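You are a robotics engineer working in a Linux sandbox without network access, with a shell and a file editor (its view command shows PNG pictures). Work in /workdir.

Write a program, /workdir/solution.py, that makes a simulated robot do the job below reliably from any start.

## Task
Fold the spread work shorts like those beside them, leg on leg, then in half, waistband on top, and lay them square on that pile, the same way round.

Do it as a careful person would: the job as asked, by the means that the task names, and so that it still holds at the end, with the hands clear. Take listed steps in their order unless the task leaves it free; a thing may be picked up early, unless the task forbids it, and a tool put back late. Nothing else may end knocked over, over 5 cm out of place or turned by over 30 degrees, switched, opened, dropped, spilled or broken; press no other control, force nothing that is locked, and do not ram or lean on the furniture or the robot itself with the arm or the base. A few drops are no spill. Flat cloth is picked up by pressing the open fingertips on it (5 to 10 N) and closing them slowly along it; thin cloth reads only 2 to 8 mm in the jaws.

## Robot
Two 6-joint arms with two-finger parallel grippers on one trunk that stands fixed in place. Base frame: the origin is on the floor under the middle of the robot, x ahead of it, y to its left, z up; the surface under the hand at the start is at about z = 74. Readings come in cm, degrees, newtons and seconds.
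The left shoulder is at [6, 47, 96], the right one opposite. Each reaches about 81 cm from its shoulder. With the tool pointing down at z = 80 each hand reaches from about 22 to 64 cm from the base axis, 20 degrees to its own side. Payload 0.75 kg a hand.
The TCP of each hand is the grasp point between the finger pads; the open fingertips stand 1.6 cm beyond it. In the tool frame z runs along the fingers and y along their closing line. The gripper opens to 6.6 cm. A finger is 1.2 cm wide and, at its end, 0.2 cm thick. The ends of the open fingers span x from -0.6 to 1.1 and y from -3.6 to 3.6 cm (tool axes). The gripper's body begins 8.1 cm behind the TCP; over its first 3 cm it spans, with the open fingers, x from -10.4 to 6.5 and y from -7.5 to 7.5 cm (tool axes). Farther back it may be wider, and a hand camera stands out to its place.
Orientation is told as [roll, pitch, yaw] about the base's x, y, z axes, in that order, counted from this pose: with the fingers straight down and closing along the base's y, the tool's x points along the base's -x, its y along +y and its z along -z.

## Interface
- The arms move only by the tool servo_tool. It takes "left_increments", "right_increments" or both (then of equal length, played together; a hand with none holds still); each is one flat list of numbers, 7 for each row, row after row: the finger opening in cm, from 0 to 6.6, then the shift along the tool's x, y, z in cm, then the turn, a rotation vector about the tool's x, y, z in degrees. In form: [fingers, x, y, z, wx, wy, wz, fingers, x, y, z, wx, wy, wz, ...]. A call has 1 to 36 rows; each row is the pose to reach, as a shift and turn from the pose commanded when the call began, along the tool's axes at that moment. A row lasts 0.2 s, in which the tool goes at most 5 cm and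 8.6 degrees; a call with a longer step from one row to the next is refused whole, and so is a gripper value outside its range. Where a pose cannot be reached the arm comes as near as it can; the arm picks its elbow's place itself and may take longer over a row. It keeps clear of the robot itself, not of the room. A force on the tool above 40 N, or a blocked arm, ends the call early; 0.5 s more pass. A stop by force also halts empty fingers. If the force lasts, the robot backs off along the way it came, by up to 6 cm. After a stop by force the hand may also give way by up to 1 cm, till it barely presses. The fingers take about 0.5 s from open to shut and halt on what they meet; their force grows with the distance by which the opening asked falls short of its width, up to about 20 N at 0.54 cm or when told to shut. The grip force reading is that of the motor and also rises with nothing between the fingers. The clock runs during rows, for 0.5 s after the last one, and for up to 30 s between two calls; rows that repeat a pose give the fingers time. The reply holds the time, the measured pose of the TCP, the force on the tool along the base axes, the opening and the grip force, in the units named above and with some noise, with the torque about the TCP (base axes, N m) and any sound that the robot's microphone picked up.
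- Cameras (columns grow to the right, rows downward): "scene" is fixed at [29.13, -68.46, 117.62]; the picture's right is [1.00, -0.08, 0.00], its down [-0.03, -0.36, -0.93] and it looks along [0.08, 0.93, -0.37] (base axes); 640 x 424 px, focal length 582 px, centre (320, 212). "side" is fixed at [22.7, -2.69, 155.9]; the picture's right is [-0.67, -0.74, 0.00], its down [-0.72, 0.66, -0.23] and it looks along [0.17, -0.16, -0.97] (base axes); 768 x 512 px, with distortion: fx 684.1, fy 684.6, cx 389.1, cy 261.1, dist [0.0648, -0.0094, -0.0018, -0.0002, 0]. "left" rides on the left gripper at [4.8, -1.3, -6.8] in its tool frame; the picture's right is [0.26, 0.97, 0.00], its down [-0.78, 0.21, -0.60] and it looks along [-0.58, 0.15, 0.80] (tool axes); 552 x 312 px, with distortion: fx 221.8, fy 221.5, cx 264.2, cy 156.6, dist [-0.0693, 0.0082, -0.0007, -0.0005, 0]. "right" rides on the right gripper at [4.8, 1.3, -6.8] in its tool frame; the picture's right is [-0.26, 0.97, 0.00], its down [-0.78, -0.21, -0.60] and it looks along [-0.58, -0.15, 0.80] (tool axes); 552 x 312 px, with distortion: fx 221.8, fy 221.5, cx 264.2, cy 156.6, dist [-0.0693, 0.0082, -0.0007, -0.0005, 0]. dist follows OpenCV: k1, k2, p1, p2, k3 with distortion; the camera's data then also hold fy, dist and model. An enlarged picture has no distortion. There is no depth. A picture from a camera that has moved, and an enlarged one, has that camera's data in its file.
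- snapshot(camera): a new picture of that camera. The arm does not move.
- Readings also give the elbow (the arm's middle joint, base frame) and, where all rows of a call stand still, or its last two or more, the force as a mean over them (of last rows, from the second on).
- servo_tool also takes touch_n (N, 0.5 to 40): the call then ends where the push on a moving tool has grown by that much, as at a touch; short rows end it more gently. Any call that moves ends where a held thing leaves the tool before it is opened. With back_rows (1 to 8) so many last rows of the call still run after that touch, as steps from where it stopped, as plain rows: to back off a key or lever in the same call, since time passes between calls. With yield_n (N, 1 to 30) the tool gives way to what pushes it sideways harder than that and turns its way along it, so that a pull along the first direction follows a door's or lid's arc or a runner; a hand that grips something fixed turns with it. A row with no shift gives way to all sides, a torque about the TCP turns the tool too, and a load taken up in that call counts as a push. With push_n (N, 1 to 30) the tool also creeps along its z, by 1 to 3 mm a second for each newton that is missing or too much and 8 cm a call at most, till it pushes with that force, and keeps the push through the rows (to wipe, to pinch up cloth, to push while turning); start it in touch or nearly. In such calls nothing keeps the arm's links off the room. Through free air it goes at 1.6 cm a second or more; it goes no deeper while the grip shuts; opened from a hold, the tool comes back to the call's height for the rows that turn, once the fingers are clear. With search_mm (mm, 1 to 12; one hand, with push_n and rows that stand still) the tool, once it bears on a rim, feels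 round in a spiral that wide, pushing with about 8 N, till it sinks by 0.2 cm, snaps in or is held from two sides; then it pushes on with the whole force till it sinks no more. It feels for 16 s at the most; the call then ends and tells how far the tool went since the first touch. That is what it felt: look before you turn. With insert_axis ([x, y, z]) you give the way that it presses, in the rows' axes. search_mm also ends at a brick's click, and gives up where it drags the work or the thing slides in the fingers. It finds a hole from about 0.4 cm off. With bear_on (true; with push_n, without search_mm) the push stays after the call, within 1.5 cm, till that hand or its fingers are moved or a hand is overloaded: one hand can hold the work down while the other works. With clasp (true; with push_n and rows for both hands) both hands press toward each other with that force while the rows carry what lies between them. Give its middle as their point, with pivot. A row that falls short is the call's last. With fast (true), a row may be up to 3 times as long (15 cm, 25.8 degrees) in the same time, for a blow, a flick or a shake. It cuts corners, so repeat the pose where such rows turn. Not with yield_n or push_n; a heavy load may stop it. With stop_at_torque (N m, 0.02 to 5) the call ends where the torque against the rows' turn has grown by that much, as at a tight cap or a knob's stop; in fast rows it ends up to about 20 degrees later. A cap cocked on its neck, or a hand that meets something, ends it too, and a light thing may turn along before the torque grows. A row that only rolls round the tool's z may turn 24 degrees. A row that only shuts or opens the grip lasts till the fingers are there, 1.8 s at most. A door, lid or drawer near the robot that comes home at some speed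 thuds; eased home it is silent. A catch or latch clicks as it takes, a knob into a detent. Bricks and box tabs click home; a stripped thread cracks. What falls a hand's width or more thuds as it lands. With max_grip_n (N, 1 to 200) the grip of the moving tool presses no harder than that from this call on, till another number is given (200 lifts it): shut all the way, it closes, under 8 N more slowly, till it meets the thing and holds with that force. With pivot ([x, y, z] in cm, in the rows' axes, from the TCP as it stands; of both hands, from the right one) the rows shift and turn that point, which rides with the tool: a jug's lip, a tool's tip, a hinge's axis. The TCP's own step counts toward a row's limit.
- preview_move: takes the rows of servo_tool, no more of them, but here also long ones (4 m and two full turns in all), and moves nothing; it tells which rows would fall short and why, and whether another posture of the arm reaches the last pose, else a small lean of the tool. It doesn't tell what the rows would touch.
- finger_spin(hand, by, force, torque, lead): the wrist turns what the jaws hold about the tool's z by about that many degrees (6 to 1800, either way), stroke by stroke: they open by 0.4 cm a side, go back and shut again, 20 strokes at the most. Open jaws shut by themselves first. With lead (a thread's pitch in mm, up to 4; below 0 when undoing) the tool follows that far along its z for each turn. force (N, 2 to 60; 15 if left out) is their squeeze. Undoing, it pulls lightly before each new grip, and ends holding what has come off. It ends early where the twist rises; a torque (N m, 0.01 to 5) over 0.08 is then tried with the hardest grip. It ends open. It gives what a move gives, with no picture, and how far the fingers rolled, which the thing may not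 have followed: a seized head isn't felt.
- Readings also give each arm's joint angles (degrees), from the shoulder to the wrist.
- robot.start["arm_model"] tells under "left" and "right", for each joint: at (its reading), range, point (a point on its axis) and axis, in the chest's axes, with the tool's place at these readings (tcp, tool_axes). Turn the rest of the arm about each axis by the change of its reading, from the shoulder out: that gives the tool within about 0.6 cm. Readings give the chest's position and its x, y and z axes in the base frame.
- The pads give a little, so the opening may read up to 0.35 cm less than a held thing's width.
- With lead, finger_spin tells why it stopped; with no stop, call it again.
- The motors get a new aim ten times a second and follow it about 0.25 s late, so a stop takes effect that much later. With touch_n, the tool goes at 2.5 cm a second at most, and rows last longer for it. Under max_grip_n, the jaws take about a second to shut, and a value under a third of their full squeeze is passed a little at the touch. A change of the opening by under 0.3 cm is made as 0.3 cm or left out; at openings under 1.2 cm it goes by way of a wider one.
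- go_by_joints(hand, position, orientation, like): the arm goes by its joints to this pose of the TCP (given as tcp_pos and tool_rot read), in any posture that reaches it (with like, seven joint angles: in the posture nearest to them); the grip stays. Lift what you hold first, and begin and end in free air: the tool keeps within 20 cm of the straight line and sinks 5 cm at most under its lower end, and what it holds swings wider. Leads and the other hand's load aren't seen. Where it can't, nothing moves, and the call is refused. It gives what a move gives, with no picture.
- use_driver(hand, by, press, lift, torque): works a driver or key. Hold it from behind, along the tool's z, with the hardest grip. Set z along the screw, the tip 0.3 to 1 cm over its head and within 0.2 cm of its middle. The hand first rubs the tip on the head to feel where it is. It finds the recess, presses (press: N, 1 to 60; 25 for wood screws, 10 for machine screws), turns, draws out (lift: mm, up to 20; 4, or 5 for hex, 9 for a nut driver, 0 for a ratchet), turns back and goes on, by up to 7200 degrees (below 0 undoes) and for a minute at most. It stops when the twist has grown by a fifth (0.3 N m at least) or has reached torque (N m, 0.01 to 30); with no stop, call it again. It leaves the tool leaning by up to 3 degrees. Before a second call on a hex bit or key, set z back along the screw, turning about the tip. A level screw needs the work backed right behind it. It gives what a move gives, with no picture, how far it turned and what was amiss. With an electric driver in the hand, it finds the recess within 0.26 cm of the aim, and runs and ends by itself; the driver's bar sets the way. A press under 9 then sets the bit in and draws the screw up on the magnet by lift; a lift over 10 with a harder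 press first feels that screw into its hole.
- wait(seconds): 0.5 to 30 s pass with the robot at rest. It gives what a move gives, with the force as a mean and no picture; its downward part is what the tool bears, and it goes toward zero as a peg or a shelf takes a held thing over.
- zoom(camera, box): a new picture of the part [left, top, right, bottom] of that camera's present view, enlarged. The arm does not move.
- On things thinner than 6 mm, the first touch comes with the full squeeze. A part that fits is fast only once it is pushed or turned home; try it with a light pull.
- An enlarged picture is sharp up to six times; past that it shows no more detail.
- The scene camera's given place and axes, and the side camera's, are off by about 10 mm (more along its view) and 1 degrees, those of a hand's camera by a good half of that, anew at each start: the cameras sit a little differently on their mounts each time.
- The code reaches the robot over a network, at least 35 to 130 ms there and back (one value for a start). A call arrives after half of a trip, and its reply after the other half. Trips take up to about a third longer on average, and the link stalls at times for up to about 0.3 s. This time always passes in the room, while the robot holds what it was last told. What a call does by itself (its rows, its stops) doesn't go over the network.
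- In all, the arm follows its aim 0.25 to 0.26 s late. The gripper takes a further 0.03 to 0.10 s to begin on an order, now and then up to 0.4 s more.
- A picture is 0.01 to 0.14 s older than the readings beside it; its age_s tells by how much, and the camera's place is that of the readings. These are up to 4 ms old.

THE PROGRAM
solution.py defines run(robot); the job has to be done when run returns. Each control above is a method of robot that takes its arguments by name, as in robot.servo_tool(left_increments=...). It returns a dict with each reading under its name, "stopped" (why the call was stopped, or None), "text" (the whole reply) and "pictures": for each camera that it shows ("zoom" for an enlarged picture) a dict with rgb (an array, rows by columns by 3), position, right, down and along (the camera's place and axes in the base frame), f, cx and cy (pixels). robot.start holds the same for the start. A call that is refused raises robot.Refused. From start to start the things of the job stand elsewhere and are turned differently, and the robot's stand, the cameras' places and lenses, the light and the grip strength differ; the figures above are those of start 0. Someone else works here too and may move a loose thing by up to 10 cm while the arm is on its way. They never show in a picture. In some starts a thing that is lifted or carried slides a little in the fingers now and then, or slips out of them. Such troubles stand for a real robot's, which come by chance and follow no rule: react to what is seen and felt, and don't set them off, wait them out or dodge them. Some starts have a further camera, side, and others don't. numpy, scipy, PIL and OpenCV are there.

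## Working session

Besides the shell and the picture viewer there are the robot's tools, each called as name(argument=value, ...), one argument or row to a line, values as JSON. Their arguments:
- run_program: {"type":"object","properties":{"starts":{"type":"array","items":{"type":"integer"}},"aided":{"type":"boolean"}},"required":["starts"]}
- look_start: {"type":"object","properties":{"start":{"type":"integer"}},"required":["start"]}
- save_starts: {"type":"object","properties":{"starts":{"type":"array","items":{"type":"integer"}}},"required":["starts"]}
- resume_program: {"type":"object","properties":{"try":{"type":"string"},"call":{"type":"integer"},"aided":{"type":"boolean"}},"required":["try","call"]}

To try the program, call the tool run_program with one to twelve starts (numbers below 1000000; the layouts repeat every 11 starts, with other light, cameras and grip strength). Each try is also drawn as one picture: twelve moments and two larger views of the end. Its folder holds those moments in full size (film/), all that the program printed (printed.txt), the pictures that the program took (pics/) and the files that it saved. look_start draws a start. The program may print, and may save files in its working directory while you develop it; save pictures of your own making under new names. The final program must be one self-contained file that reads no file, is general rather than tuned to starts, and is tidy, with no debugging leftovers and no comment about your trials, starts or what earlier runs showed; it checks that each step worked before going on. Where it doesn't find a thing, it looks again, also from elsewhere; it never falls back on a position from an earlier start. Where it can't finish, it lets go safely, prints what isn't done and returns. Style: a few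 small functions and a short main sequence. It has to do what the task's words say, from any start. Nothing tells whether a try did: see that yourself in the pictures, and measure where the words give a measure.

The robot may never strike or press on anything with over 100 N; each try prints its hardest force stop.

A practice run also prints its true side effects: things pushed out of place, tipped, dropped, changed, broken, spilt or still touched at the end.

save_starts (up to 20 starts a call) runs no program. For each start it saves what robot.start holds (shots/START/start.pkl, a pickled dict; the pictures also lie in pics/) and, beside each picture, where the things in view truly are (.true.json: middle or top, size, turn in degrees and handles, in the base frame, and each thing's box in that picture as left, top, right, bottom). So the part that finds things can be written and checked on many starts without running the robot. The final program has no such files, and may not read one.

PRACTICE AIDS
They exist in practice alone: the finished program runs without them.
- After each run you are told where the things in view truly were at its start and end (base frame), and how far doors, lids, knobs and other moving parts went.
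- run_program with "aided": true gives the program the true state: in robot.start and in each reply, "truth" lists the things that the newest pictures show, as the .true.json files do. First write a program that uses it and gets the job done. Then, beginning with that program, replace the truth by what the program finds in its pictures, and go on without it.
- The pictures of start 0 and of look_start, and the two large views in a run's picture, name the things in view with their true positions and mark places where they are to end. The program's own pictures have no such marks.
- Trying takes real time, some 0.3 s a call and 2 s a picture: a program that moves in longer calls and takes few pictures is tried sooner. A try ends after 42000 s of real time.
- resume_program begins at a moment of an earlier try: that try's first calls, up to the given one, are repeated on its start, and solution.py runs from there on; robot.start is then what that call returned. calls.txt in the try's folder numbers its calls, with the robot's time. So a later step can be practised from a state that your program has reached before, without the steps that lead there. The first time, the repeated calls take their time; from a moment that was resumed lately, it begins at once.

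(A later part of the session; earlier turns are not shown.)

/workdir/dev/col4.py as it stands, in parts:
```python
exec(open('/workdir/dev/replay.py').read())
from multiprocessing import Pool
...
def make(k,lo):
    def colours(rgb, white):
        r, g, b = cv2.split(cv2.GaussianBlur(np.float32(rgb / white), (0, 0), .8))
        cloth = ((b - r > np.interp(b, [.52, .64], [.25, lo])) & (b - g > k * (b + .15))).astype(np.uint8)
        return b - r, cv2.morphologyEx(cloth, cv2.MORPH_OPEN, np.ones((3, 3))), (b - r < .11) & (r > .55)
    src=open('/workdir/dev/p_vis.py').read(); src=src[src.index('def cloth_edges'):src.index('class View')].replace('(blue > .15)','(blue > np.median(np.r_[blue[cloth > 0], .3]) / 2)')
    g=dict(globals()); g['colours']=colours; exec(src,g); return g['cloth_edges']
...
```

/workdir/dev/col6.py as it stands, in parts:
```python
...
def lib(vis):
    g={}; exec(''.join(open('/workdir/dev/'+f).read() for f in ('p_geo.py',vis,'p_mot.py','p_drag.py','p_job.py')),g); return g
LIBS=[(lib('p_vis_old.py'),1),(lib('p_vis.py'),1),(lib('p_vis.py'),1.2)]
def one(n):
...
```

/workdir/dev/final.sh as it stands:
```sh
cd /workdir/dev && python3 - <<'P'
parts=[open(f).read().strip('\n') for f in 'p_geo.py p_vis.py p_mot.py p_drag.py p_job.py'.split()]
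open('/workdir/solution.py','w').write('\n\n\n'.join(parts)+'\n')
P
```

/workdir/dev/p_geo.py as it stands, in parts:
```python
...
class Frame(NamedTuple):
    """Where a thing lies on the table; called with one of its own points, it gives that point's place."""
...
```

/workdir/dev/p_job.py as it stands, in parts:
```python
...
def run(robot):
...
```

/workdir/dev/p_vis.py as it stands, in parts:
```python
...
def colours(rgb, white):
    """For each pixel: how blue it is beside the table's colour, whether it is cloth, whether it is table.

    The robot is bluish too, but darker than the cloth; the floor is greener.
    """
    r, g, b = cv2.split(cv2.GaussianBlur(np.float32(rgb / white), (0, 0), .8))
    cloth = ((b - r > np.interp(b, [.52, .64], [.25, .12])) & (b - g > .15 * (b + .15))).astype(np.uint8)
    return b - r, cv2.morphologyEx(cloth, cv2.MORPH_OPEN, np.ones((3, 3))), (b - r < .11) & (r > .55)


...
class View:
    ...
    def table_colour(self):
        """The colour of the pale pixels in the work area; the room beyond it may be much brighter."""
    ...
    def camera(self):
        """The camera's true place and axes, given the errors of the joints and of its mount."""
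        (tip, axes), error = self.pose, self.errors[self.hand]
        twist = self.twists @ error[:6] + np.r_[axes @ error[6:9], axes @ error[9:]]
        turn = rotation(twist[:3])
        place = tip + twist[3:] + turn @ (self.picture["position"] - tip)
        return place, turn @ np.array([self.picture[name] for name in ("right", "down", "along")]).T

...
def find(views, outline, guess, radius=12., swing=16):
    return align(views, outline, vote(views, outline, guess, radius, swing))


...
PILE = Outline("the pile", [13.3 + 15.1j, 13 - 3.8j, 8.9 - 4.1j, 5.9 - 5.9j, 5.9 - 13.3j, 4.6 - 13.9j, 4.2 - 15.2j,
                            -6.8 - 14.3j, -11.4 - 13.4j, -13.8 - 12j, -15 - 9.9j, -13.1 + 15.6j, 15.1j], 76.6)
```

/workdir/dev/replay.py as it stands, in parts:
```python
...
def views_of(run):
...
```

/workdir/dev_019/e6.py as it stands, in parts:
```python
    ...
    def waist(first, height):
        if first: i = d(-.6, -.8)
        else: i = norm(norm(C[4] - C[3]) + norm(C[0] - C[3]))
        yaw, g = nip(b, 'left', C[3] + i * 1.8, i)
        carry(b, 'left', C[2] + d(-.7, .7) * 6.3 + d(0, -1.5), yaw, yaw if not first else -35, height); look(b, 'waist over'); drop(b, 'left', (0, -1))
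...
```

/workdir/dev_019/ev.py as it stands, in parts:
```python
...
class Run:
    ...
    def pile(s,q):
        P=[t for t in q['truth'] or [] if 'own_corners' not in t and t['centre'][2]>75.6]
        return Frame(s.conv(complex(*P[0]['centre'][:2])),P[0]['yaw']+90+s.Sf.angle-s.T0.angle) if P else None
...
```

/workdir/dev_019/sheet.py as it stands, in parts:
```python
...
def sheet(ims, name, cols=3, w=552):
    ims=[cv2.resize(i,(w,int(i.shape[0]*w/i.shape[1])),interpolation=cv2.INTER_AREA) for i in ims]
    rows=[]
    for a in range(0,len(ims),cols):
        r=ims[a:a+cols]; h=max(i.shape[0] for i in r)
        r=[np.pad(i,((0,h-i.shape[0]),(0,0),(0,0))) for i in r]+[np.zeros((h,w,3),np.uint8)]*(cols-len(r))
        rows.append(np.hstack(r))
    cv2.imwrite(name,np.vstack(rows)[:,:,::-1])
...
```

View /workdir/view/s.png

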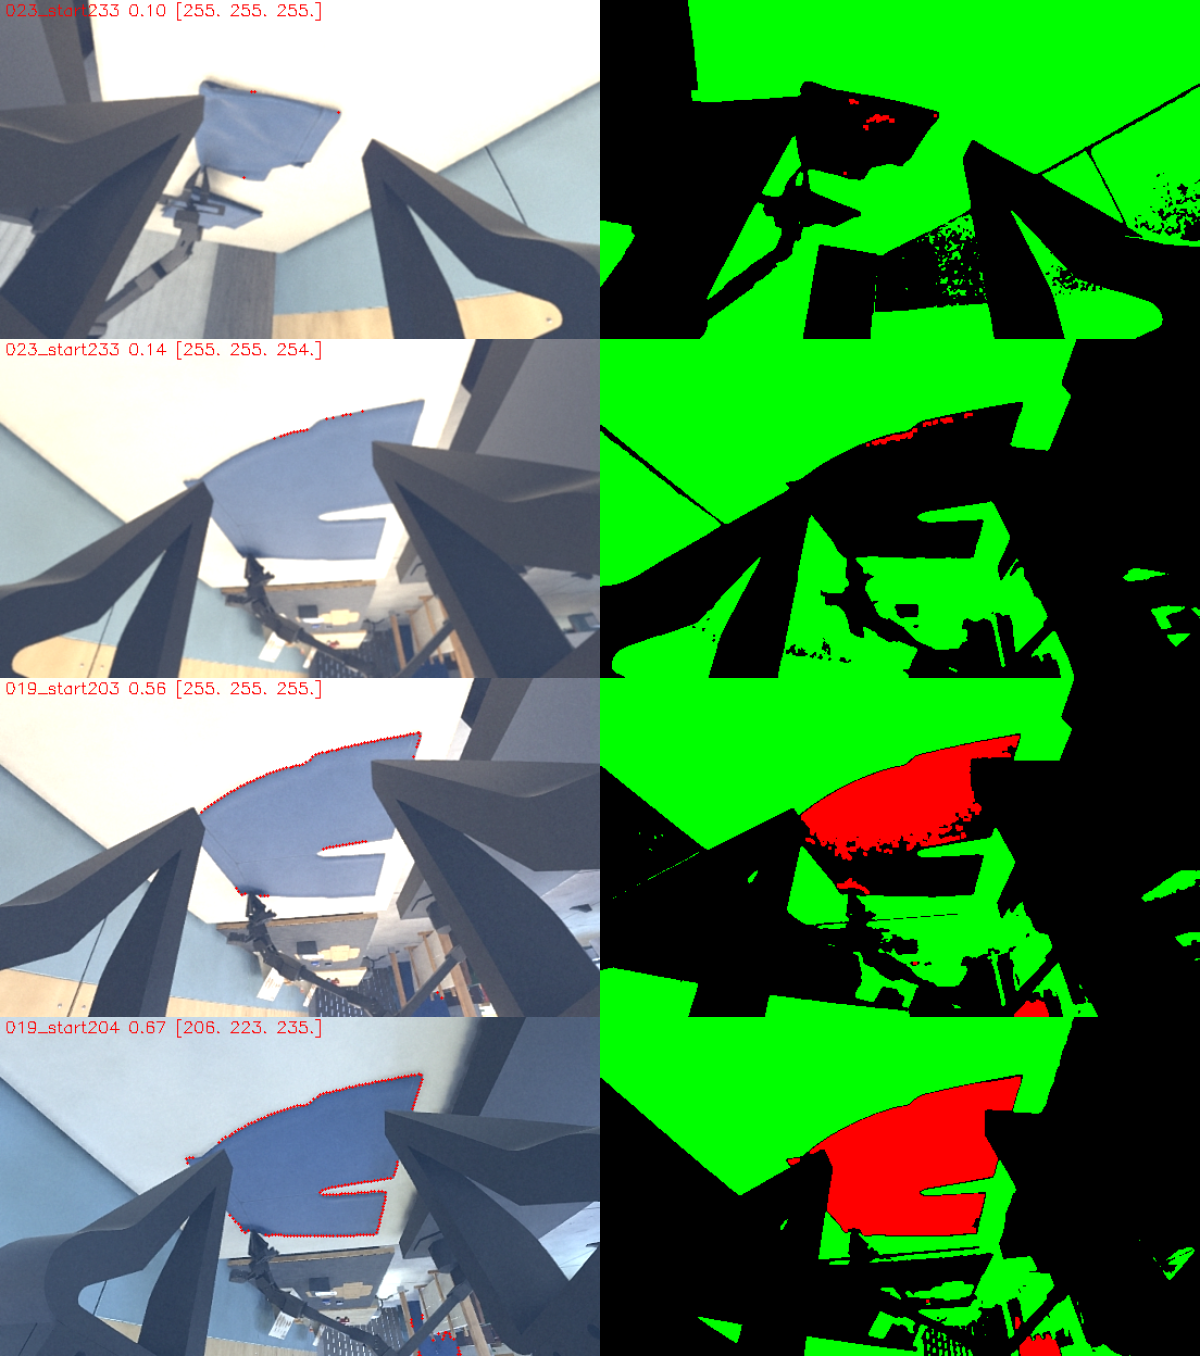

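```bash
cd /workdir; cp dev/p_vis.py dev/p_vis_old.py; python3 - <<'EOF'
p='dev/p_vis.py'; s=open(p).read()
old='''    The robot is bluish too, but darker than the cloth; the floor is greener.
    """
    r, g, b = cv2.split(cv2.GaussianBlur(np.float32(rgb / white), (0, 0), .8))
    cloth = ((b - r > np.interp(b, [.52, .64], [.25, .12])) & (b - g > .15 * (b + .15))).astype(np.uint8)
'''
new='''    The robot is bluish too, but darker than the cloth; the floor is greener. An overexposed table
    hides the light's colour, and the hue then counts for less.
    """
    r, g, b = cv2.split(cv2.GaussianBlur(np.float32(rgb / white), (0, 0), .8))
    hue = np.interp(white[1], [245, 255], [.15, .09])
    cloth = ((b - r > np.interp(b, [.52, .64], [.25, .12])) & (b - g > hue * (b + .15))).astype(np.uint8)
'''
assert old in s; open(p,'w').write(s.replace(old,new))
p='dev/col6.py'; s=open(p).read()
s=s.replace("LIBS=[(lib('p_vis_old.py'),1),(lib('p_vis.py'),1),(lib('p_vis.py'),1.2)]","LIBS=[(lib('p_vis.py'),1),(lib('p_vis.py'),1.2),(lib('p_vis.py'),1.4)]")
open(p,'w').write(s)
EOF
OMP_NUM_THREADS=1 python3 dev/col6.py
```

```text
agree .88       | [0.95 0.98 0.98] | [0.93 0.97 0.98] d (0.05+0j) max 0.2 ang 0.2 | [0.92 0.97 0.98] d (0.15-0j) max 0.4 ang 0.3
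survey .7       | [0.96 1.   1.  ] | [0.96 1.   1.  ] d (0.05+0j) max 0.2 ang 0.2 | [0.94 1.   1.  ] d (0.15-0j) max 0.4 ang 0.3
spread .5       | [0.68 0.8  0.88] | [0.63 0.76 0.88] d (0.01+0.07j) max 0.3 ang 0.4 | [0.57 0.75 0.88] d (0.06+0.14j) max 0.4 ang 0.7
leg1 .45        | [0.65 0.73 0.84] | [0.67 0.73 0.82] d (0.08+0.07j) max 0.4 ang 0.3 | [0.68 0.74 0.82] d (0.16+0.12j) max 0.5 ang 0.4
loose .55       | [0.84 0.88 0.91] | [0.78 0.88 0.91] d (0.02+0.01j) max 0.2 ang 0.4 | [0.84 0.88 0.95] d (0.07+0j) max 0.3 ang 0.3
leg2 .45        | [0.56 0.67 0.77] | [0.58 0.67 0.77] d (0.06+0.05j) max 0.3 ang 0.2 | [0.53 0.67 0.75] d (0.15+0.12j) max 0.5 ang 0.4
lol .4          | [0.79 0.91 0.96] | [0.81 0.91 0.98] d (0.07+0.02j) max 0.4 ang 0.8 | [0.81 0.92 0.99] d (0.14-0.01j) max 0.8 ang 0.7
lol excess 5.5  | [0.95 1.4  1.82] | [0.92 1.39 1.87] d (0.06+0.05j) max 0.3 ang 0.2 | [0.73 1.34 1.81] d (0.15+0.12j) max 0.5 ang 0.4
pile1 .45       | [0.62 0.89 1.  ] | [0.6  0.88 1.  ] d (-0.02-0.02j) max 1.1 ang 0.8 | [0.67 0.93 1.  ] d (-0.01-0.09j) max 1.1 ang 1.2
pile2 .65       | [0.83 0.94 1.02] | [0.87 0.94 1.02] d (0.02-0.02j) max 0.2 ang 0.2 | [0.91 0.94 1.02] d (0.05-0.09j) max 0.3 ang 0.4
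packet .5       | [0.92 1.03 1.03] | [0.97 1.03 1.03] d (0.05+0.01j) max 0.2 ang 0.3 | [0.92 1.03 1.03] d (0.1-0.01j) max 0.5 ang 0.7
end .3          | [0.4  0.58 0.76] | [0.44 0.56 0.73] d (0.04-0.08j) max 1.8 ang 6.3 | [0.47 0.6  0.74] d (0.13-0.18j) max 2.1 ang 12.0
end excess 4    | [1.65 2.62 4.04] | [1.63 2.71 3.99] d (0.02-0.02j) max 0.2 ang 0.2 | [1.55 2.61 4.03] d (0.05-0.09j) max 0.3 ang 0.4
```

```bash
cd /workdir; sh dev/final.sh; wc -l solution.py; awk 'length>120' solution.py; python3 -m pyflakes solution.py 2>/dev/null; OMP_NUM_THREADS=1 timeout 500 python3 dev/mock4.py dev 12 2>&1 | tail -15; cp solution.py dev/solution_v2.py; diff dev/solution_v1.py solution.py
```

```text
845 solution.py
('done', 10)
('Not done: fold them in half, lay them square on the pile (the shorts slipped out of a hand while being folded in half)', 2)
black Not done: fold the shorts leg on leg, fold them in half, lay them square on the pile (could not find the spread shorts)
white Not done: fold the shorts leg on leg, fold them in half, lay them square on the pile (could not find the spread shorts)
blue Not done: fold the shorts leg on leg, fold them in half, lay them square on the pile (could not find the spread shorts)
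noise Not done: fold the shorts leg on leg, fold them in half, lay them square on the pile (could not find the spread shorts)
128c128,132
<     """For each pixel: how blue it is beside the table's colour, whether it is cloth, whether it is table."""
---
>     """For each pixel: how blue it is beside the table's colour, whether it is cloth, whether it is table.
> 
>     The robot is bluish too, but darker than the cloth; the floor is greener. An overexposed table
>     hides the light's colour, and the hue then counts for less.
>     """
130c134,135
<     cloth = ((b - r > .245) & (b - g > .17 * (b + .15))).astype(np.uint8)
---
>     hue = np.interp(white[1], [245, 255], [.15, .09])
>     cloth = ((b - r > np.interp(b, [.52, .64], [.25, .12])) & (b - g > hue * (b + .15))).astype(np.uint8)
141c146
<     dark = (blue > .15).astype(np.uint8)
---
>     dark = (blue > np.median(np.r_[blue[cloth > 0], .3]) / 2).astype(np.uint8)
315,317c320,323
<     """How far cloth is seen to stick out beyond the outline."""
<     points, _, doubt = edges_of(views, outline.z)
<     beyond = outline.beyond(frame.own(points[doubt < .8]))
---
>     """How far cloth is seen to stick out beyond the outline; edges that face it belong to other things."""
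>     points, normals, doubt = edges_of(views, outline.z)
>     facing_away = ((points - frame(outline.points.mean())) / normals).real > 0
>     beyond = outline.beyond(frame.own(points[facing_away & (doubt < .8)]))
```

run_program(
  starts=[4001,4002,4003,4004,4005,4006,4007,4008,4009,4010,4011,4012],
)

```text
start 4001: the program ran to its end; ended at 131 s after 79 calls; force stops 0; side effects: none; picture: runs/026_start4001/film.png
truly, at the start (base frame, cm): blue work shorts middle [46.3, -8.0, 74.3], its own corners (two of the hem, then the upper outer ends) [[22.5, 23.7, 74.7], [22.5, -39.7, 74.6], [70.4, -27.9, 74.7], [70.4, 11.4, 75.1]], the middle of its top edge [70.5, -8.0, 74.2], 100% lying open
truly, at the end (base frame, cm): blue work shorts middle [41.9, -62.7, 78.2], its own corners (two of the hem, then the upper outer ends) [[47.6, -77.9, 77.4], [50.2, -78.7, 77.8], [58.1, -66.9, 77.3], [55.3, -67.6, 80.3]], the middle of its top edge [56.9, -50.0, 79.2], 31% lying open; folded blue shorts middle [43.8, -64.2, 76.4], turned -89.0 degrees; folded blue shorts middle [41.8, -64.4, 74.8], turned -92.0 degrees

start 4002: the program ran to its end; ended at 125 s after 79 calls; force stops 0; side effects: none; picture: runs/026_start4002/film.png
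truly, at the start (base frame, cm): blue work shorts middle [46.3, 7.0, 74.3], its own corners (two of the hem, then the upper outer ends) [[22.5, 38.7, 74.7], [22.5, -24.7, 74.6], [70.5, -12.8, 74.7], [70.4, 26.5, 75.1]], the middle of its top edge [70.5, 7.0, 74.2], 100% lying open; folded blue shorts middle [43.6, -47.4, 76.4], turned -97.0 degrees
truly, at the end (base frame, cm): blue work shorts middle [41.2, -45.4, 78.1], its own corners (two of the hem, then the upper outer ends) [[45.2, -60.4, 77.3], [46.5, -63.2, 77.7], [56.4, -52.5, 77.4], [54.4, -53.2, 80.3]], the middle of its top edge [58.2, -34.8, 79.0], 31% lying open; folded blue shorts middle [43.6, -47.4, 76.4], turned -97.0 degrees; folded blue shorts middle [41.8, -46.6, 74.8], turned -100.0 degrees

start 4003: the program ran to its end; ended at 106 s after 72 calls; force stops 0; side effects: none; picture: runs/026_start4003/film.png
truly, at the start (base frame, cm): blue work shorts middle [46.3, 7.0, 74.3], its own corners (two of the hem, then the upper outer ends) [[22.5, 38.7, 74.7], [22.5, -24.7, 74.6], [70.5, -12.8, 74.7], [70.4, 26.5, 75.1]], the middle of its top edge [70.5, 7.0, 74.2], 100% lying open
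truly, at the end (base frame, cm): blue work shorts middle [39.3, -42.5, 78.2], its own corners (two of the hem, then the upper outer ends) [[43.6, -58.1, 77.3], [45.4, -59.4, 78.7], [54.6, -49.5, 77.3], [51.8, -51.2, 79.8]], the middle of its top edge [56.2, -33.0, 79.6], 31% lying open; folded blue shorts middle [40.9, -44.2, 76.4], turned -99.0 degrees; folded blue shorts middle [39.3, -43.2, 74.8], turned -101.0 degrees

start 4004: the program ran to its end; ended at 117 s after 73 calls; force stops 0; side effects: none; picture: runs/026_start4004/film.png
truly, at the start (base frame, cm): blue work shorts middle [46.3, -8.0, 74.3], its own corners (two of the hem, then the upper outer ends) [[22.5, 23.7, 74.7], [22.5, -39.7, 74.6], [70.4, -27.9, 74.7], [70.4, 11.4, 75.1]], the middle of its top edge [70.5, -8.0, 74.2], 100% lying open; folded blue shorts middle [53.7, -60.1, 76.4], turned -95.0 degrees; folded blue shorts middle [51.7, -59.5, 74.8], turned -97.0 degrees
truly, at the end (base frame, cm): blue work shorts middle [51.2, -58.8, 78.2], its own corners (two of the hem, then the upper outer ends) [[55.5, -74.5, 77.3], [57.1, -76.5, 77.5], [66.8, -65.2, 77.4], [64.2, -65.5, 80.2]], the middle of its top edge [67.4, -47.2, 79.1], 31% lying open; folded blue shorts middle [53.7, -60.1, 76.4], turned -95.0 degrees; folded blue shorts middle [51.7, -59.5, 74.8], turned -97.0 degrees

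start 4005: the program ran to its end; ended at 113 s after 73 calls; force stops 0; side effects: none; picture: runs/026_start4005/film.png
truly, at the start (base frame, cm): blue work shorts middle [51.3, 12.0, 74.3], its own corners (two of the hem, then the upper outer ends) [[27.5, 43.7, 74.7], [27.5, -19.7, 74.6], [75.5, -7.8, 74.7], [75.4, 31.5, 75.1]], the middle of its top edge [75.5, 12.0, 74.2], 100% lying open; folded blue shorts middle [55.5, -39.8, 76.4], turned -75.0 degrees; folded blue shorts middle [53.6, -39.5, 74.8], turned -77.0 degrees
truly, at the end (base frame, cm): blue work shorts middle [53.3, -38.2, 78.1], its own corners (two of the hem, then the upper outer ends) [[63.8, -51.1, 77.3], [65.4, -50.5, 78.1], [70.3, -38.0, 77.3], [68.1, -42.8, 79.4]], the middle of its top edge [65.0, -24.2, 80.2], 31% lying open; folded blue shorts middle [55.5, -39.8, 76.4], turned -75.0 degrees; folded blue shorts middle [53.6, -39.5, 74.8], turned -77.0 degrees

start 4006: the program ran to its end; ended at 112 s after 73 calls; force stops 0; side effects: none; picture: runs/026_start4006/film.png
truly, at the start (base frame, cm): blue work shorts middle [46.3, 12.0, 74.3], its own corners (two of the hem, then the upper outer ends) [[22.5, 43.7, 74.7], [22.5, -19.7, 74.6], [70.5, -7.8, 74.7], [70.4, 31.5, 75.1]], the middle of its top edge [70.5, 12.0, 74.2], 100% lying open
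truly, at the end (base frame, cm): blue work shorts middle [47.7, -39.7, 78.1], its own corners (two of the hem, then the upper outer ends) [[51.7, -55.0, 77.9], [55.2, -55.4, 77.7], [62.0, -47.7, 77.4], [59.3, -47.7, 80.6]], the middle of its top edge [64.6, -30.9, 79.4], 30% lying open; folded blue shorts middle [49.2, -42.5, 76.4], turned -105.0 degrees; folded blue shorts middle [48.1, -41.2, 74.8], turned -107.0 degrees

start 4007: the program ran to its end; ended at 113 s after 71 calls; force stops 0; side effects: none; picture: runs/026_start4007/film.png
truly, at the start (base frame, cm): blue work shorts middle [42.6, 2.1, 74.3], its own corners (two of the hem, then the upper outer ends) [[19.0, 33.9, 74.6], [18.6, -29.5, 74.6], [66.6, -17.9, 74.7], [66.8, 21.4, 75.1]], the middle of its top edge [66.8, 1.9, 74.2], 100% lying open
truly, at the end (base frame, cm): blue work shorts middle [39.9, -57.8, 78.1], its own corners (two of the hem, then the upper outer ends) [[50.4, -71.5, 77.3], [51.5, -71.2, 78.2], [56.4, -57.7, 77.3], [55.0, -61.1, 79.4]], the middle of its top edge [51.4, -42.3, 79.3], 31% lying open; folded blue shorts middle [41.8, -58.3, 76.4], turned -78.0 degrees; folded blue shorts middle [40.1, -58.1, 74.8], turned -80.0 degrees

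start 4008: the program ran to its end; ended at 114 s after 74 calls; force stops 0; side effects: none; picture: runs/026_start4008/film.png
truly, at the start (base frame, cm): blue work shorts middle [51.3, 12.0, 74.3], its own corners (two of the hem, then the upper outer ends) [[27.5, 43.7, 74.7], [27.5, -19.7, 74.6], [75.5, -7.8, 74.7], [75.4, 31.5, 75.1]], the middle of its top edge [75.5, 12.0, 74.2], 100% lying open
truly, at the end (base frame, cm): blue work shorts middle [49.3, -41.5, 78.2], its own corners (two of the hem, then the upper outer ends) [[55.7, -56.3, 77.3], [58.0, -56.9, 77.6], [65.8, -45.7, 77.4], [63.4, -46.9, 80.3]], the middle of its top edge [64.2, -28.3, 79.4], 31% lying open; folded blue shorts middle [52.0, -43.3, 76.4], turned -89.0 degrees; folded blue shorts middle [50.0, -43.6, 74.8], turned -92.0 degrees

start 4009: the program ran to its end; ended at 111 s after 74 calls; force stops 0; side effects: none; picture: runs/026_start4009/film.png
truly, at the start (base frame, cm): blue work shorts middle [46.3, 7.0, 74.3], its own corners (two of the hem, then the upper outer ends) [[22.5, 38.7, 74.7], [22.5, -24.7, 74.6], [70.4, -12.9, 74.7], [70.4, 26.4, 75.1]], the middle of its top edge [70.5, 7.0, 74.2], 100% lying open
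truly, at the end (base frame, cm): blue work shorts middle [51.6, -47.0, 78.2], its own corners (two of the hem, then the upper outer ends) [[53.6, -63.5, 77.3], [54.2, -65.1, 78.5], [66.4, -54.9, 77.4], [63.0, -55.9, 79.7]], the middle of its top edge [69.3, -38.9, 79.5], 31% lying open; folded blue shorts middle [54.0, -48.7, 76.4], turned -105.0 degrees; folded blue shorts middle [53.0, -47.3, 74.8], turned -108.0 degrees

start 4010: the program ran to its end; ended at 115 s after 72 calls; force stops 0; side effects: none; picture: runs/026_start4010/film.png
truly, at the start (base frame, cm): blue work shorts middle [43.1, 7.4, 74.3], its own corners (two of the hem, then the upper outer ends) [[19.8, 39.4, 74.7], [18.9, -24.0, 74.6], [67.0, -12.8, 74.7], [67.5, 26.5, 75.1]], the middle of its top edge [67.3, 7.0, 74.2], 100% lying open
truly, at the end (base frame, cm): blue work shorts middle [38.5, -51.6, 78.1], its own corners (two of the hem, then the upper outer ends) [[46.5, -65.7, 77.3], [48.5, -65.6, 77.5], [55.5, -54.2, 77.4], [53.0, -57.9, 79.1]], the middle of its top edge [52.7, -38.9, 79.7], 32% lying open; folded blue shorts middle [41.3, -52.9, 76.4], turned -86.0 degrees; folded blue shorts middle [39.4, -52.9, 74.8], turned -88.0 degrees

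start 4011: the program ran to its end; ended at 117 s after 73 calls; force stops 0; side effects: none; picture: runs/026_start4011/film.png
truly, at the start (base frame, cm): blue work shorts middle [46.3, 7.0, 74.3], its own corners (two of the hem, then the upper outer ends) [[22.5, 38.7, 74.7], [22.5, -24.7, 74.6], [70.4, -12.9, 74.7], [70.4, 26.4, 75.1]], the middle of its top edge [70.5, 7.0, 74.2], 100% lying open
truly, at the end (base frame, cm): blue work shorts middle [48.2, -43.7, 78.2], its own corners (two of the hem, then the upper outer ends) [[49.8, -60.2, 77.4], [51.8, -61.1, 77.6], [62.7, -52.2, 77.4], [58.8, -54.0, 79.8]], the middle of its top edge [65.7, -36.8, 79.6], 31% lying open; folded blue shorts middle [49.7, -45.9, 76.4], turned -109.0 degrees; folded blue shorts middle [49.0, -44.3, 74.8], turned -112.0 degrees

start 4012: the program ran to its end; ended at 136 s after 79 calls; force stops 0; side effects: none; picture: runs/026_start4012/film.png
truly, at the start (base frame, cm): blue work shorts middle [46.3, -8.0, 74.3], its own corners (two of the hem, then the upper outer ends) [[22.5, 23.7, 74.7], [22.5, -39.7, 74.6], [70.4, -27.9, 74.7], [70.4, 11.4, 75.1]], the middle of its top edge [70.5, -8.0, 74.2], 100% lying open; folded blue shorts middle [43.8, -64.2, 76.4], turned -89.0 degrees; folded blue shorts middle [41.8, -64.4, 74.8], turned -92.0 degrees
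truly, at the end (base frame, cm): blue work shorts middle [41.7, -62.7, 78.2], its own corners (two of the hem, then the upper outer ends) [[48.2, -77.2, 77.3], [50.6, -78.3, 77.5], [58.1, -66.1, 77.4], [54.8, -67.6, 80.3]], the middle of its top edge [56.5, -50.4, 79.2], 31% lying open; folded blue shorts middle [43.8, -64.2, 76.4], turned -89.0 degrees; folded blue shorts middle [41.8, -64.4, 74.8], turned -92.0 degrees
```

```bash
cd /workdir; cmp solution.py dev/solution_v2.py && echo same; for d in runs/026_start*; do echo "$d: printed=[$(cat $d/printed.txt)]"; done; ls runs/026_start4001 runs/026_start4001/film; ls runs/026_start4001/pics | tail -5
cat > dev/meas26.py <<'EOF'
import numpy as np
D={4001:([41.9,-62.7],[[47.6,-77.9],[50.2,-78.7],[58.1,-66.9],[55.3,-67.6]],[56.9,-50.0],[43.8,-64.2,-89],[41.8,-64.4,-92]),
4002:([41.2,-45.4],[[45.2,-60.4],[46.5,-63.2],[56.4,-52.5],[54.4,-53.2]],[58.2,-34.8],[43.6,-47.4,-97],[41.8,-46.6,-100]),
4003:([39.3,-42.5],[[43.6,-58.1],[45.4,-59.4],[54.6,-49.5],[51.8,-51.2]],[56.2,-33.0],[40.9,-44.2,-99],[39.3,-43.2,-101]),
4004:([51.2,-58.8],[[55.5,-74.5],[57.1,-76.5],[66.8,-65.2],[64.2,-65.5]],[67.4,-47.2],[53.7,-60.1,-95],[51.7,-59.5,-97]),
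4005:([53.3,-38.2],[[63.8,-51.1],[65.4,-50.5],[70.3,-38.0],[68.1,-42.8]],[65.0,-24.2],[55.5,-39.8,-75],[53.6,-39.5,-77]),
4006:([47.7,-39.7],[[51.7,-55.0],[55.2,-55.4],[62.0,-47.7],[59.3,-47.7]],[64.6,-30.9],[49.2,-42.5,-105],[48.1,-41.2,-107]),
4007:([39.9,-57.8],[[50.4,-71.5],[51.5,-71.2],[56.4,-57.7],[55.0,-61.1]],[51.4,-42.3],[41.8,-58.3,-78],[40.1,-58.1,-80]),
4008:([49.3,-41.5],[[55.7,-56.3],[58.0,-56.9],[65.8,-45.7],[63.4,-46.9]],[64.2,-28.3],[52.0,-43.3,-89],[50.0,-43.6,-92]),
4009:([51.6,-47.0],[[53.6,-63.5],[54.2,-65.1],[66.4,-54.9],[63.0,-55.9]],[69.3,-38.9],[54.0,-48.7,-105],[53.0,-47.3,-108]),
4010:([38.5,-51.6],[[46.5,-65.7],[48.5,-65.6],[55.5,-54.2],[53.0,-57.9]],[52.7,-38.9],[41.3,-52.9,-86],[39.4,-52.9,-88]),
4011:([48.2,-43.7],[[49.8,-60.2],[51.8,-61.1],[62.7,-52.2],[58.8,-54.0]],[65.7,-36.8],[49.7,-45.9,-109],[49.0,-44.3,-112]),
4012:([41.7,-62.7],[[48.2,-77.2],[50.6,-78.3],[58.1,-66.1],[54.8,-67.6]],[56.5,-50.4],[43.8,-64.2,-89],[41.8,-64.4,-92])}
c=lambda p:complex(p[0],p[1])
f=lambda z:f'({z.real:5.1f},{z.imag:5.1f})'
if __name__=='__main__':
  print('start middle        hem           hem           waist(low)    waist(top)    neck          out  skew')
  for s,(m,C,n,P,Q) in D.items():
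    own=lambda p:(c(p)-c(P))/np.exp(1j*np.radians(P[2]+90))
    pts=[own(p) for p in C+[n]]
    out=max(max(abs(p.real)-13.9,abs(p.imag)-15.85) for p in pts)
    print(s,f(own(m)),*map(f,pts),f'{out:4.1f}',f'{np.degrees(np.angle(pts[4]-pts[2]))-90:5.1f}')
EOF
python3 dev/meas26.py
```

```text
same
runs/026_start4001: printed=[]
runs/026_start4002: printed=[]
runs/026_start4003: printed=[]
runs/026_start4004: printed=[]
runs/026_start4005: printed=[]
runs/026_start4006: printed=[]
runs/026_start4007: printed=[]
runs/026_start4008: printed=[]
runs/026_start4009: printed=[]
runs/026_start4010: printed=[]
runs/026_start4011: printed=[]
runs/026_start4012: printed=[]
runs/026_start4001:
calls.txt
film
film.png
pics
printed.txt
solution.py

runs/026_start4001/film:
00_0s.png
01_13s.png
02_23s.png
03_35s.png
04_47s.png
05_59s.png
06_64s.png
07_77s.png
08_88s.png
09_107s.png
10_118s.png
11_131s.png
089_left.png
091_left.json
091_left.png
097_right.json
097_right.png
start middle        hem           hem           waist(low)    waist(top)    neck          out  skew
4001 ( -1.9,  1.5) (  3.6,-13.8) (  6.1,-14.6) ( 14.3, -2.9) ( 11.4, -3.6) ( 13.3, 14.0)  0.4   3.1
4002 ( -2.6,  1.7) (  3.2,-12.7) (  4.8,-15.3) ( 13.3, -3.5) ( 11.4, -4.4) ( 13.0, 14.3) -0.5   1.2
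4003 ( -1.8,  1.4) (  4.8,-13.3) (  6.8,-14.3) ( 14.4, -3.1) ( 11.9, -5.2) ( 13.4, 13.5)  0.5   3.5
4004 ( -2.6,  1.1) (  3.0,-14.2) (  4.8,-16.0) ( 13.5, -3.9) ( 10.9, -4.5) ( 12.5, 14.0)  0.2   3.1
4005 ( -1.7,  2.1) (  5.1,-13.1) (  6.8,-12.9) ( 14.8, -2.1) ( 11.4, -6.2) ( 13.2, 12.6)  0.9   6.0
4006 ( -2.2,  2.3) (  5.7,-11.4) (  9.1,-10.9) ( 13.7, -1.7) ( 11.1, -2.4) ( 11.9, 15.2) -0.2   6.2
4007 ( -1.8,  0.9) (  5.7,-14.7) (  6.8,-14.6) ( 14.4, -2.4) ( 12.3, -5.5) ( 12.7, 13.7)  0.5   6.0
4008 ( -2.7,  1.8) (  3.5,-13.1) (  5.8,-13.7) ( 13.8, -2.6) ( 11.3, -3.8) ( 12.5, 14.8) -0.1   4.3
4009 ( -2.8,  1.0) (  3.4,-14.4) (  4.4,-15.8) ( 13.6, -2.8) ( 10.6, -4.6) ( 12.2, 13.4) -0.1   4.7
4010 ( -2.7,  1.5) (  4.3,-13.1) (  6.3,-13.2) ( 14.1, -2.3) ( 11.3, -5.8) ( 12.3, 13.2)  0.2   6.4
4011 ( -2.1,  1.6) (  4.8,-13.5) (  6.9,-13.7) ( 14.3, -1.7) ( 11.2, -4.7) ( 12.2, 13.8)  0.4   8.0
4012 ( -2.1,  1.5) (  4.2,-13.1) (  6.6,-14.2) ( 14.3, -2.1) ( 10.9, -3.6) ( 12.9, 13.6)  0.4   4.8
```

View /workdir/runs/026_start4001/film.png

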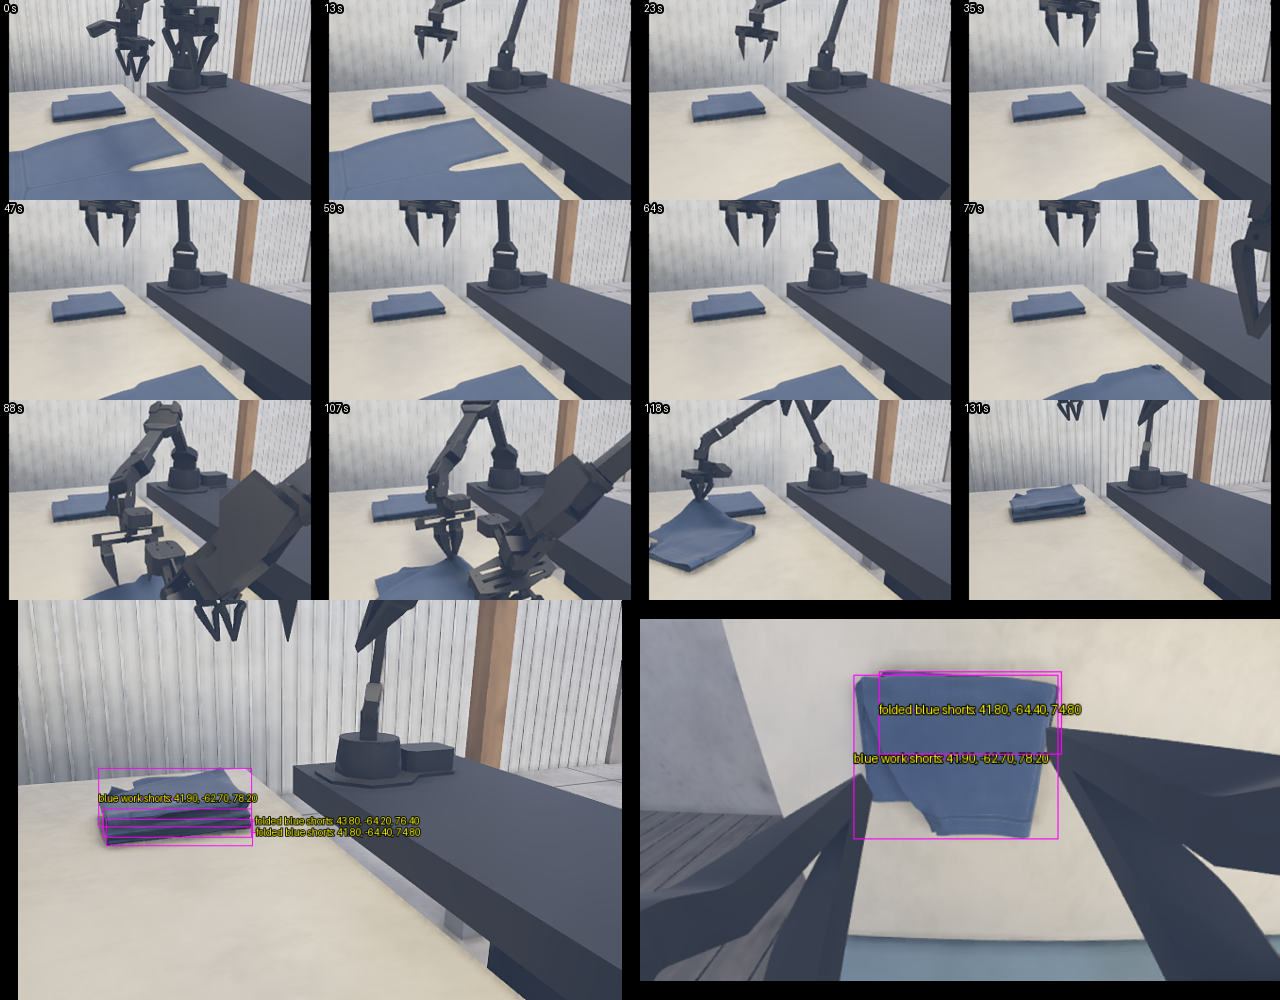

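```bash
cd /workdir; cat dev/ev.py | head -70; sed -n 1,200p runs/026_start4001/calls.txt | cut -c1-110 | awk '{print}' | tail -45
```

```text
import sys; sys.path.insert(0,'/workdir/dev')
from tv import *
import re
np.set_printoptions(precision=1,suppress=True,linewidth=220)
class Run:
    def __init__(s,r):
        s.name=r; s.S=load(r); s.L=open(f'/workdir/runs/{r}/log.txt').read()
        c=[l for l in s.L.split('\n') if l.startswith('calib')][0].replace('np.float64','').replace('np.complex128','')
        s.Sf,s.T0=[eval(x) for x in re.findall(r"Frame\(origin=\([^)]*\), angle=\([^)]*\)\)",c)]
    def conv(s,p): return s.Sf(s.T0.own(p))
    def shots(s,tag,cam=None,zoom=False): return [q for q in s.S if q['tag']==tag and (cam is None or q['cam'] in cam) and q['zoom']==zoom]
    def C(s,Q):
        T=[shorts(q) for q in Q if shorts(q)]
        return s.conv(plan(np.array(T[0]['own_corners']+[T[0]['neck']]))) if T else None
    def pile(s,q):
        P=[t for t in q['truth'] or [] if 'own_corners' not in t and t['centre'][2]>75.6]
        return Frame(s.conv(complex(*P[0]['centre'][:2])),P[0]['yaw']+90+s.Sf.angle-s.T0.angle) if P else None
def tip(q,h):
    p=rd(q['state'],h); tw=joint_twists(h,*p)@q['errors'][h][:6]; return p[0]+tw[3:]
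def r1(*a): return ' '.join(str(np.round(x,1)) if not isinstance(x,str) else x for x in a)
def scatter(sets,box,s,outline=None):
    x0,x1,y0,y1=box; im=np.full((int((x1-x0)*s),int((y1-y0)*s),3),255,np.uint8); f=lambda p:(int((y1-p.imag)*s),int((x1-p.real)*s))
    for g in range(-100,100,5):
        cv2.line(im,f(complex(g,y0)),f(complex(g,y1)),(225,225,225) if g else (150,150,150)); cv2.line(im,f(complex(x0,g)),f(complex(x1,g)),(225,225,225) if g else (150,150,150))
    for k,P in enumerate(sets):
        c=tuple(int(v) for v in cv2.cvtColor(np.uint8([[[k*37%180,255,200]]]),cv2.COLOR_HSV2RGB)[0,0])
        for p in P: cv2.circle(im,f(p),1,c,-1)
    if outline is not None: cv2.polylines(im,[np.array([f(p) for p in outline])],False,(0,0,0),1)
    return im
35 46.9 s servo_tool
36 47.7 s servo_tool
37 51.1 s servo_tool
38 52.2 s servo_tool
39 54.2 s servo_tool
40 56.0 s servo_tool
41 56.1 s snapshot
42 58.7 s servo_tool
43 59.5 s servo_tool
44 62.9 s servo_tool
45 64.1 s servo_tool
46 64.2 s snapshot
47 69.2 s servo_tool
48 70.0 s servo_tool
49 70.8 s servo_tool
50 73.5 s servo_tool
51 76.5 s servo_tool
52 76.6 s snapshot
53 76.7 s snapshot
54 79.8 s servo_tool
55 79.9 s snapshot
56 81.7 s servo_tool
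57 81.8 s snapshot
58 85.9 s servo_tool
59 87.7 s servo_tool
60 88.6 s servo_tool
61 97.8 s servo_tool
62 99.0 s servo_tool
63 101.2 s servo_tool
64 102.8 s servo_tool
65 106.8 s servo_tool
66 109.7 s servo_tool
67 112.1 s servo_tool
68 112.2 s snapshot
69 118.3 s servo_tool
70 118.4 s snapshot
71 120.6 s servo_tool
72 120.7 s snapshot
73 123.0 s servo_tool
74 123.1 s snapshot
75 125.5 s servo_tool
76 126.3 s servo_tool
77 128.3 s servo_tool
78 131.1 s servo_tool
79 131.1 s snapshot
```

save_starts(
  starts=[4001,4002,4003,4004,4005,4006,4007,4008,4009,4010,4011,4012],
)

```text
shots/4001: start.pkl, pics/000_scene.true.json, pics/000_right.true.json, pics/000_left.true.json, pics/000_side.true.json
shots/4002: start.pkl, pics/000_scene.true.json, pics/000_right.true.json, pics/000_left.true.json, pics/000_side.true.json
shots/4003: start.pkl, pics/000_scene.true.json, pics/000_right.true.json, pics/000_left.true.json, pics/000_side.true.json
shots/4004: start.pkl, pics/000_scene.true.json, pics/000_right.true.json, pics/000_left.true.json, pics/000_side.true.json
shots/4005: start.pkl, pics/000_scene.true.json, pics/000_right.true.json, pics/000_left.true.json, pics/000_side.true.json
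shots/4006: start.pkl, pics/000_scene.true.json, pics/000_right.true.json, pics/000_left.true.json, pics/000_side.true.json
shots/4007: start.pkl, pics/000_scene.true.json, pics/000_right.true.json, pics/000_left.true.json, pics/000_side.true.json
shots/4008: start.pkl, pics/000_scene.true.json, pics/000_right.true.json, pics/000_left.true.json, pics/000_side.true.json
shots/4009: start.pkl, pics/000_scene.true.json, pics/000_right.true.json, pics/000_left.true.json, pics/000_side.true.json
shots/4010: start.pkl, pics/000_scene.true.json, pics/000_right.true.json, pics/000_left.true.json, pics/000_side.true.json
shots/4011: start.pkl, pics/000_scene.true.json, pics/000_right.true.json, pics/000_left.true.json, pics/000_side.true.json
shots/4012: start.pkl, pics/000_scene.true.json, pics/000_right.true.json, pics/000_left.true.json, pics/000_side.true.json
```

```bash
cd /workdir; cat dev/tv.py; cat > dev/end26.py <<'EOF'
exec(open('/workdir/dev/replay.py').read())
from multiprocessing import Pool
def rect(v,pile,z,s=8,h=21):
    g=np.arange(h,-h,-1/s); P=pile(g[:,None]+1j*g[None,:])
    place,axes=v.camera(); X=(np.dstack([P.real,P.imag,np.full(P.shape,z)]).reshape(-1,3)-place)@axes
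    px=cv2.projectPoints(X,np.zeros(3),np.zeros(3),v.lens,v.dist)[0].reshape(*P.shape,2).astype(np.float32)
    im=cv2.remap(v.picture['rgb'],px[...,0],px[...,1],cv2.INTER_CUBIC)
    im=np.uint8(np.clip(im/v.table_colour()*255*1.15,0,255))
    c=PILE.corners; cv2.polylines(im,[np.int32(np.c_[(h-c.imag)*s,(h-c.real)*s])],True,(255,0,0),1)
    return im
def one(run):
    V,shorts,agree=views_of(run); R=[v for v in V[12:] if v.hand=='right']
    before=R[-2]; pile=find([R[-3]],PILE,Frame(47-50j,0),26,32)[0]; pile,sh=find([before],PILE,pile)
    a=rect(R[-1],pile,78.); cv2.putText(a,run[4:],(4,14),0,.5,(0,0,0),1)
    return rect(before,pile,76.8),a,(run,agree,sh)
if __name__=='__main__':
    runs=[os.path.basename(d) for d in sorted(glob.glob('/workdir/runs/026_start*'))]
    R=Pool(2).map(one,runs)
    for r in R: print(r[2])
    sheet([r[1] for r in R]+[r[0] for r in R[:4]],'/workdir/view/s.png',4,336)
EOF
OMP_NUM_THREADS=1 python3 dev/end26.py
```

```text
# tv.py cols x0,x1,y0,y1 scale z cam tags run ... : calibrated top views from hand cameras
import sys,pickle,glob; sys.path.insert(0,'/workdir/dev')
exec(open('/workdir/dev/p_geo.py').read()+open('/workdir/dev/p_vis.py').read())
from sheet import sheet
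def _pixels(self, points, z):
    place, axes = self.camera()
    seen = (np.c_[points.real, points.imag, np.broadcast_to(z, points.shape)] - place) @ axes
    seen[:, 2] = np.maximum(seen[:, 2], .5 * abs(plan(seen)))
    return plan(cv2.projectPoints(seen, np.zeros(3), np.zeros(3), self.lens, self.dist)[0][:, 0])
View.pixels=_pixels
def rd(st,h):
    R=Rotation.from_euler('xyz',st[h+'_tool_rot'],degrees=True).as_matrix()@DOWN
    return st[h+'_tcp_pos']+1.6*R[:,2],R
def load(n): return pickle.load(open(glob.glob(f'/workdir/runs/{n}/shots.pkl')[0],'rb'))
def view(q): return View(q['cam'],q['pic'],rd(q['state'],q['cam']),q['errors'])
def topview(v,F,box,s,z):
    x0,x1,y0,y1=box; X,Y=np.meshgrid(np.arange(x1,x0,-1/s),np.arange(y1,y0,-1/s),indexing='ij')
    p=v.pixels(F(X+1j*Y).ravel(),z).reshape(X.shape)
    return cv2.remap(v.picture['rgb'],np.float32(p.real),np.float32(p.imag),cv2.INTER_LINEAR),lambda p:(int((y1-F.own(p).imag)*s),int((x1-F.own(p).real)*s))
def shorts(q):
    T=[t for t in q['truth'] or [] if 'own_corners' in t]
    return T[0] if T else None
if __name__=='__main__':
    cols=int(sys.argv[1]); box=eval(sys.argv[2]); s=float(sys.argv[3]); z=float(sys.argv[4]); ims=[]
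    for r in sys.argv[7:]:
        for q in load(r):
            if q['cam'] in sys.argv[5] and q['tag'] in sys.argv[6].split(',') and not q['zoom']:
                im,f=topview(view(q),Frame(0,0),box,s,z); T=shorts(q)
                for c in (T['own_corners']+[T['neck']] if T else []): cv2.circle(im,f(complex(*c[:2])),2,(255,0,0),-1)
                cv2.putText(im,f"{r[4:]} {q['tag']}",(4,14),0,.5,(255,0,0),1); ims.append(im)
    sheet(ims,'/workdir/view/s.png',cols,ims[0].shape[1])
('026_start4001', np.float64(0.9803073967339097), 0.9433106575963719)
('026_start4002', np.float64(0.9630390143737166), 0.8888888888888888)
('026_start4003', np.float64(0.968721251149954), 0.9070294784580499)
('026_start4004', np.float64(0.9806856591018831), 0.9251700680272109)
('026_start4005', np.float64(0.9812962157459765), 0.9251700680272109)
('026_start4006', np.float64(0.9712266532054518), 0.9251700680272109)
('026_start4007', np.float64(0.9649507119386638), 0.9433106575963719)
('026_start4008', np.float64(0.9855140186915888), 0.9251700680272109)
('026_start4009', np.float64(0.9812319538017324), 0.9251700680272109)
('026_start4010', np.float64(0.9789215686274509), 0.9251700680272109)
('026_start4011', np.float64(0.9665391969407265), 0.9251700680272109)
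('026_start4012', np.float64(0.9539411206077872), 0.9433106575963719)
```

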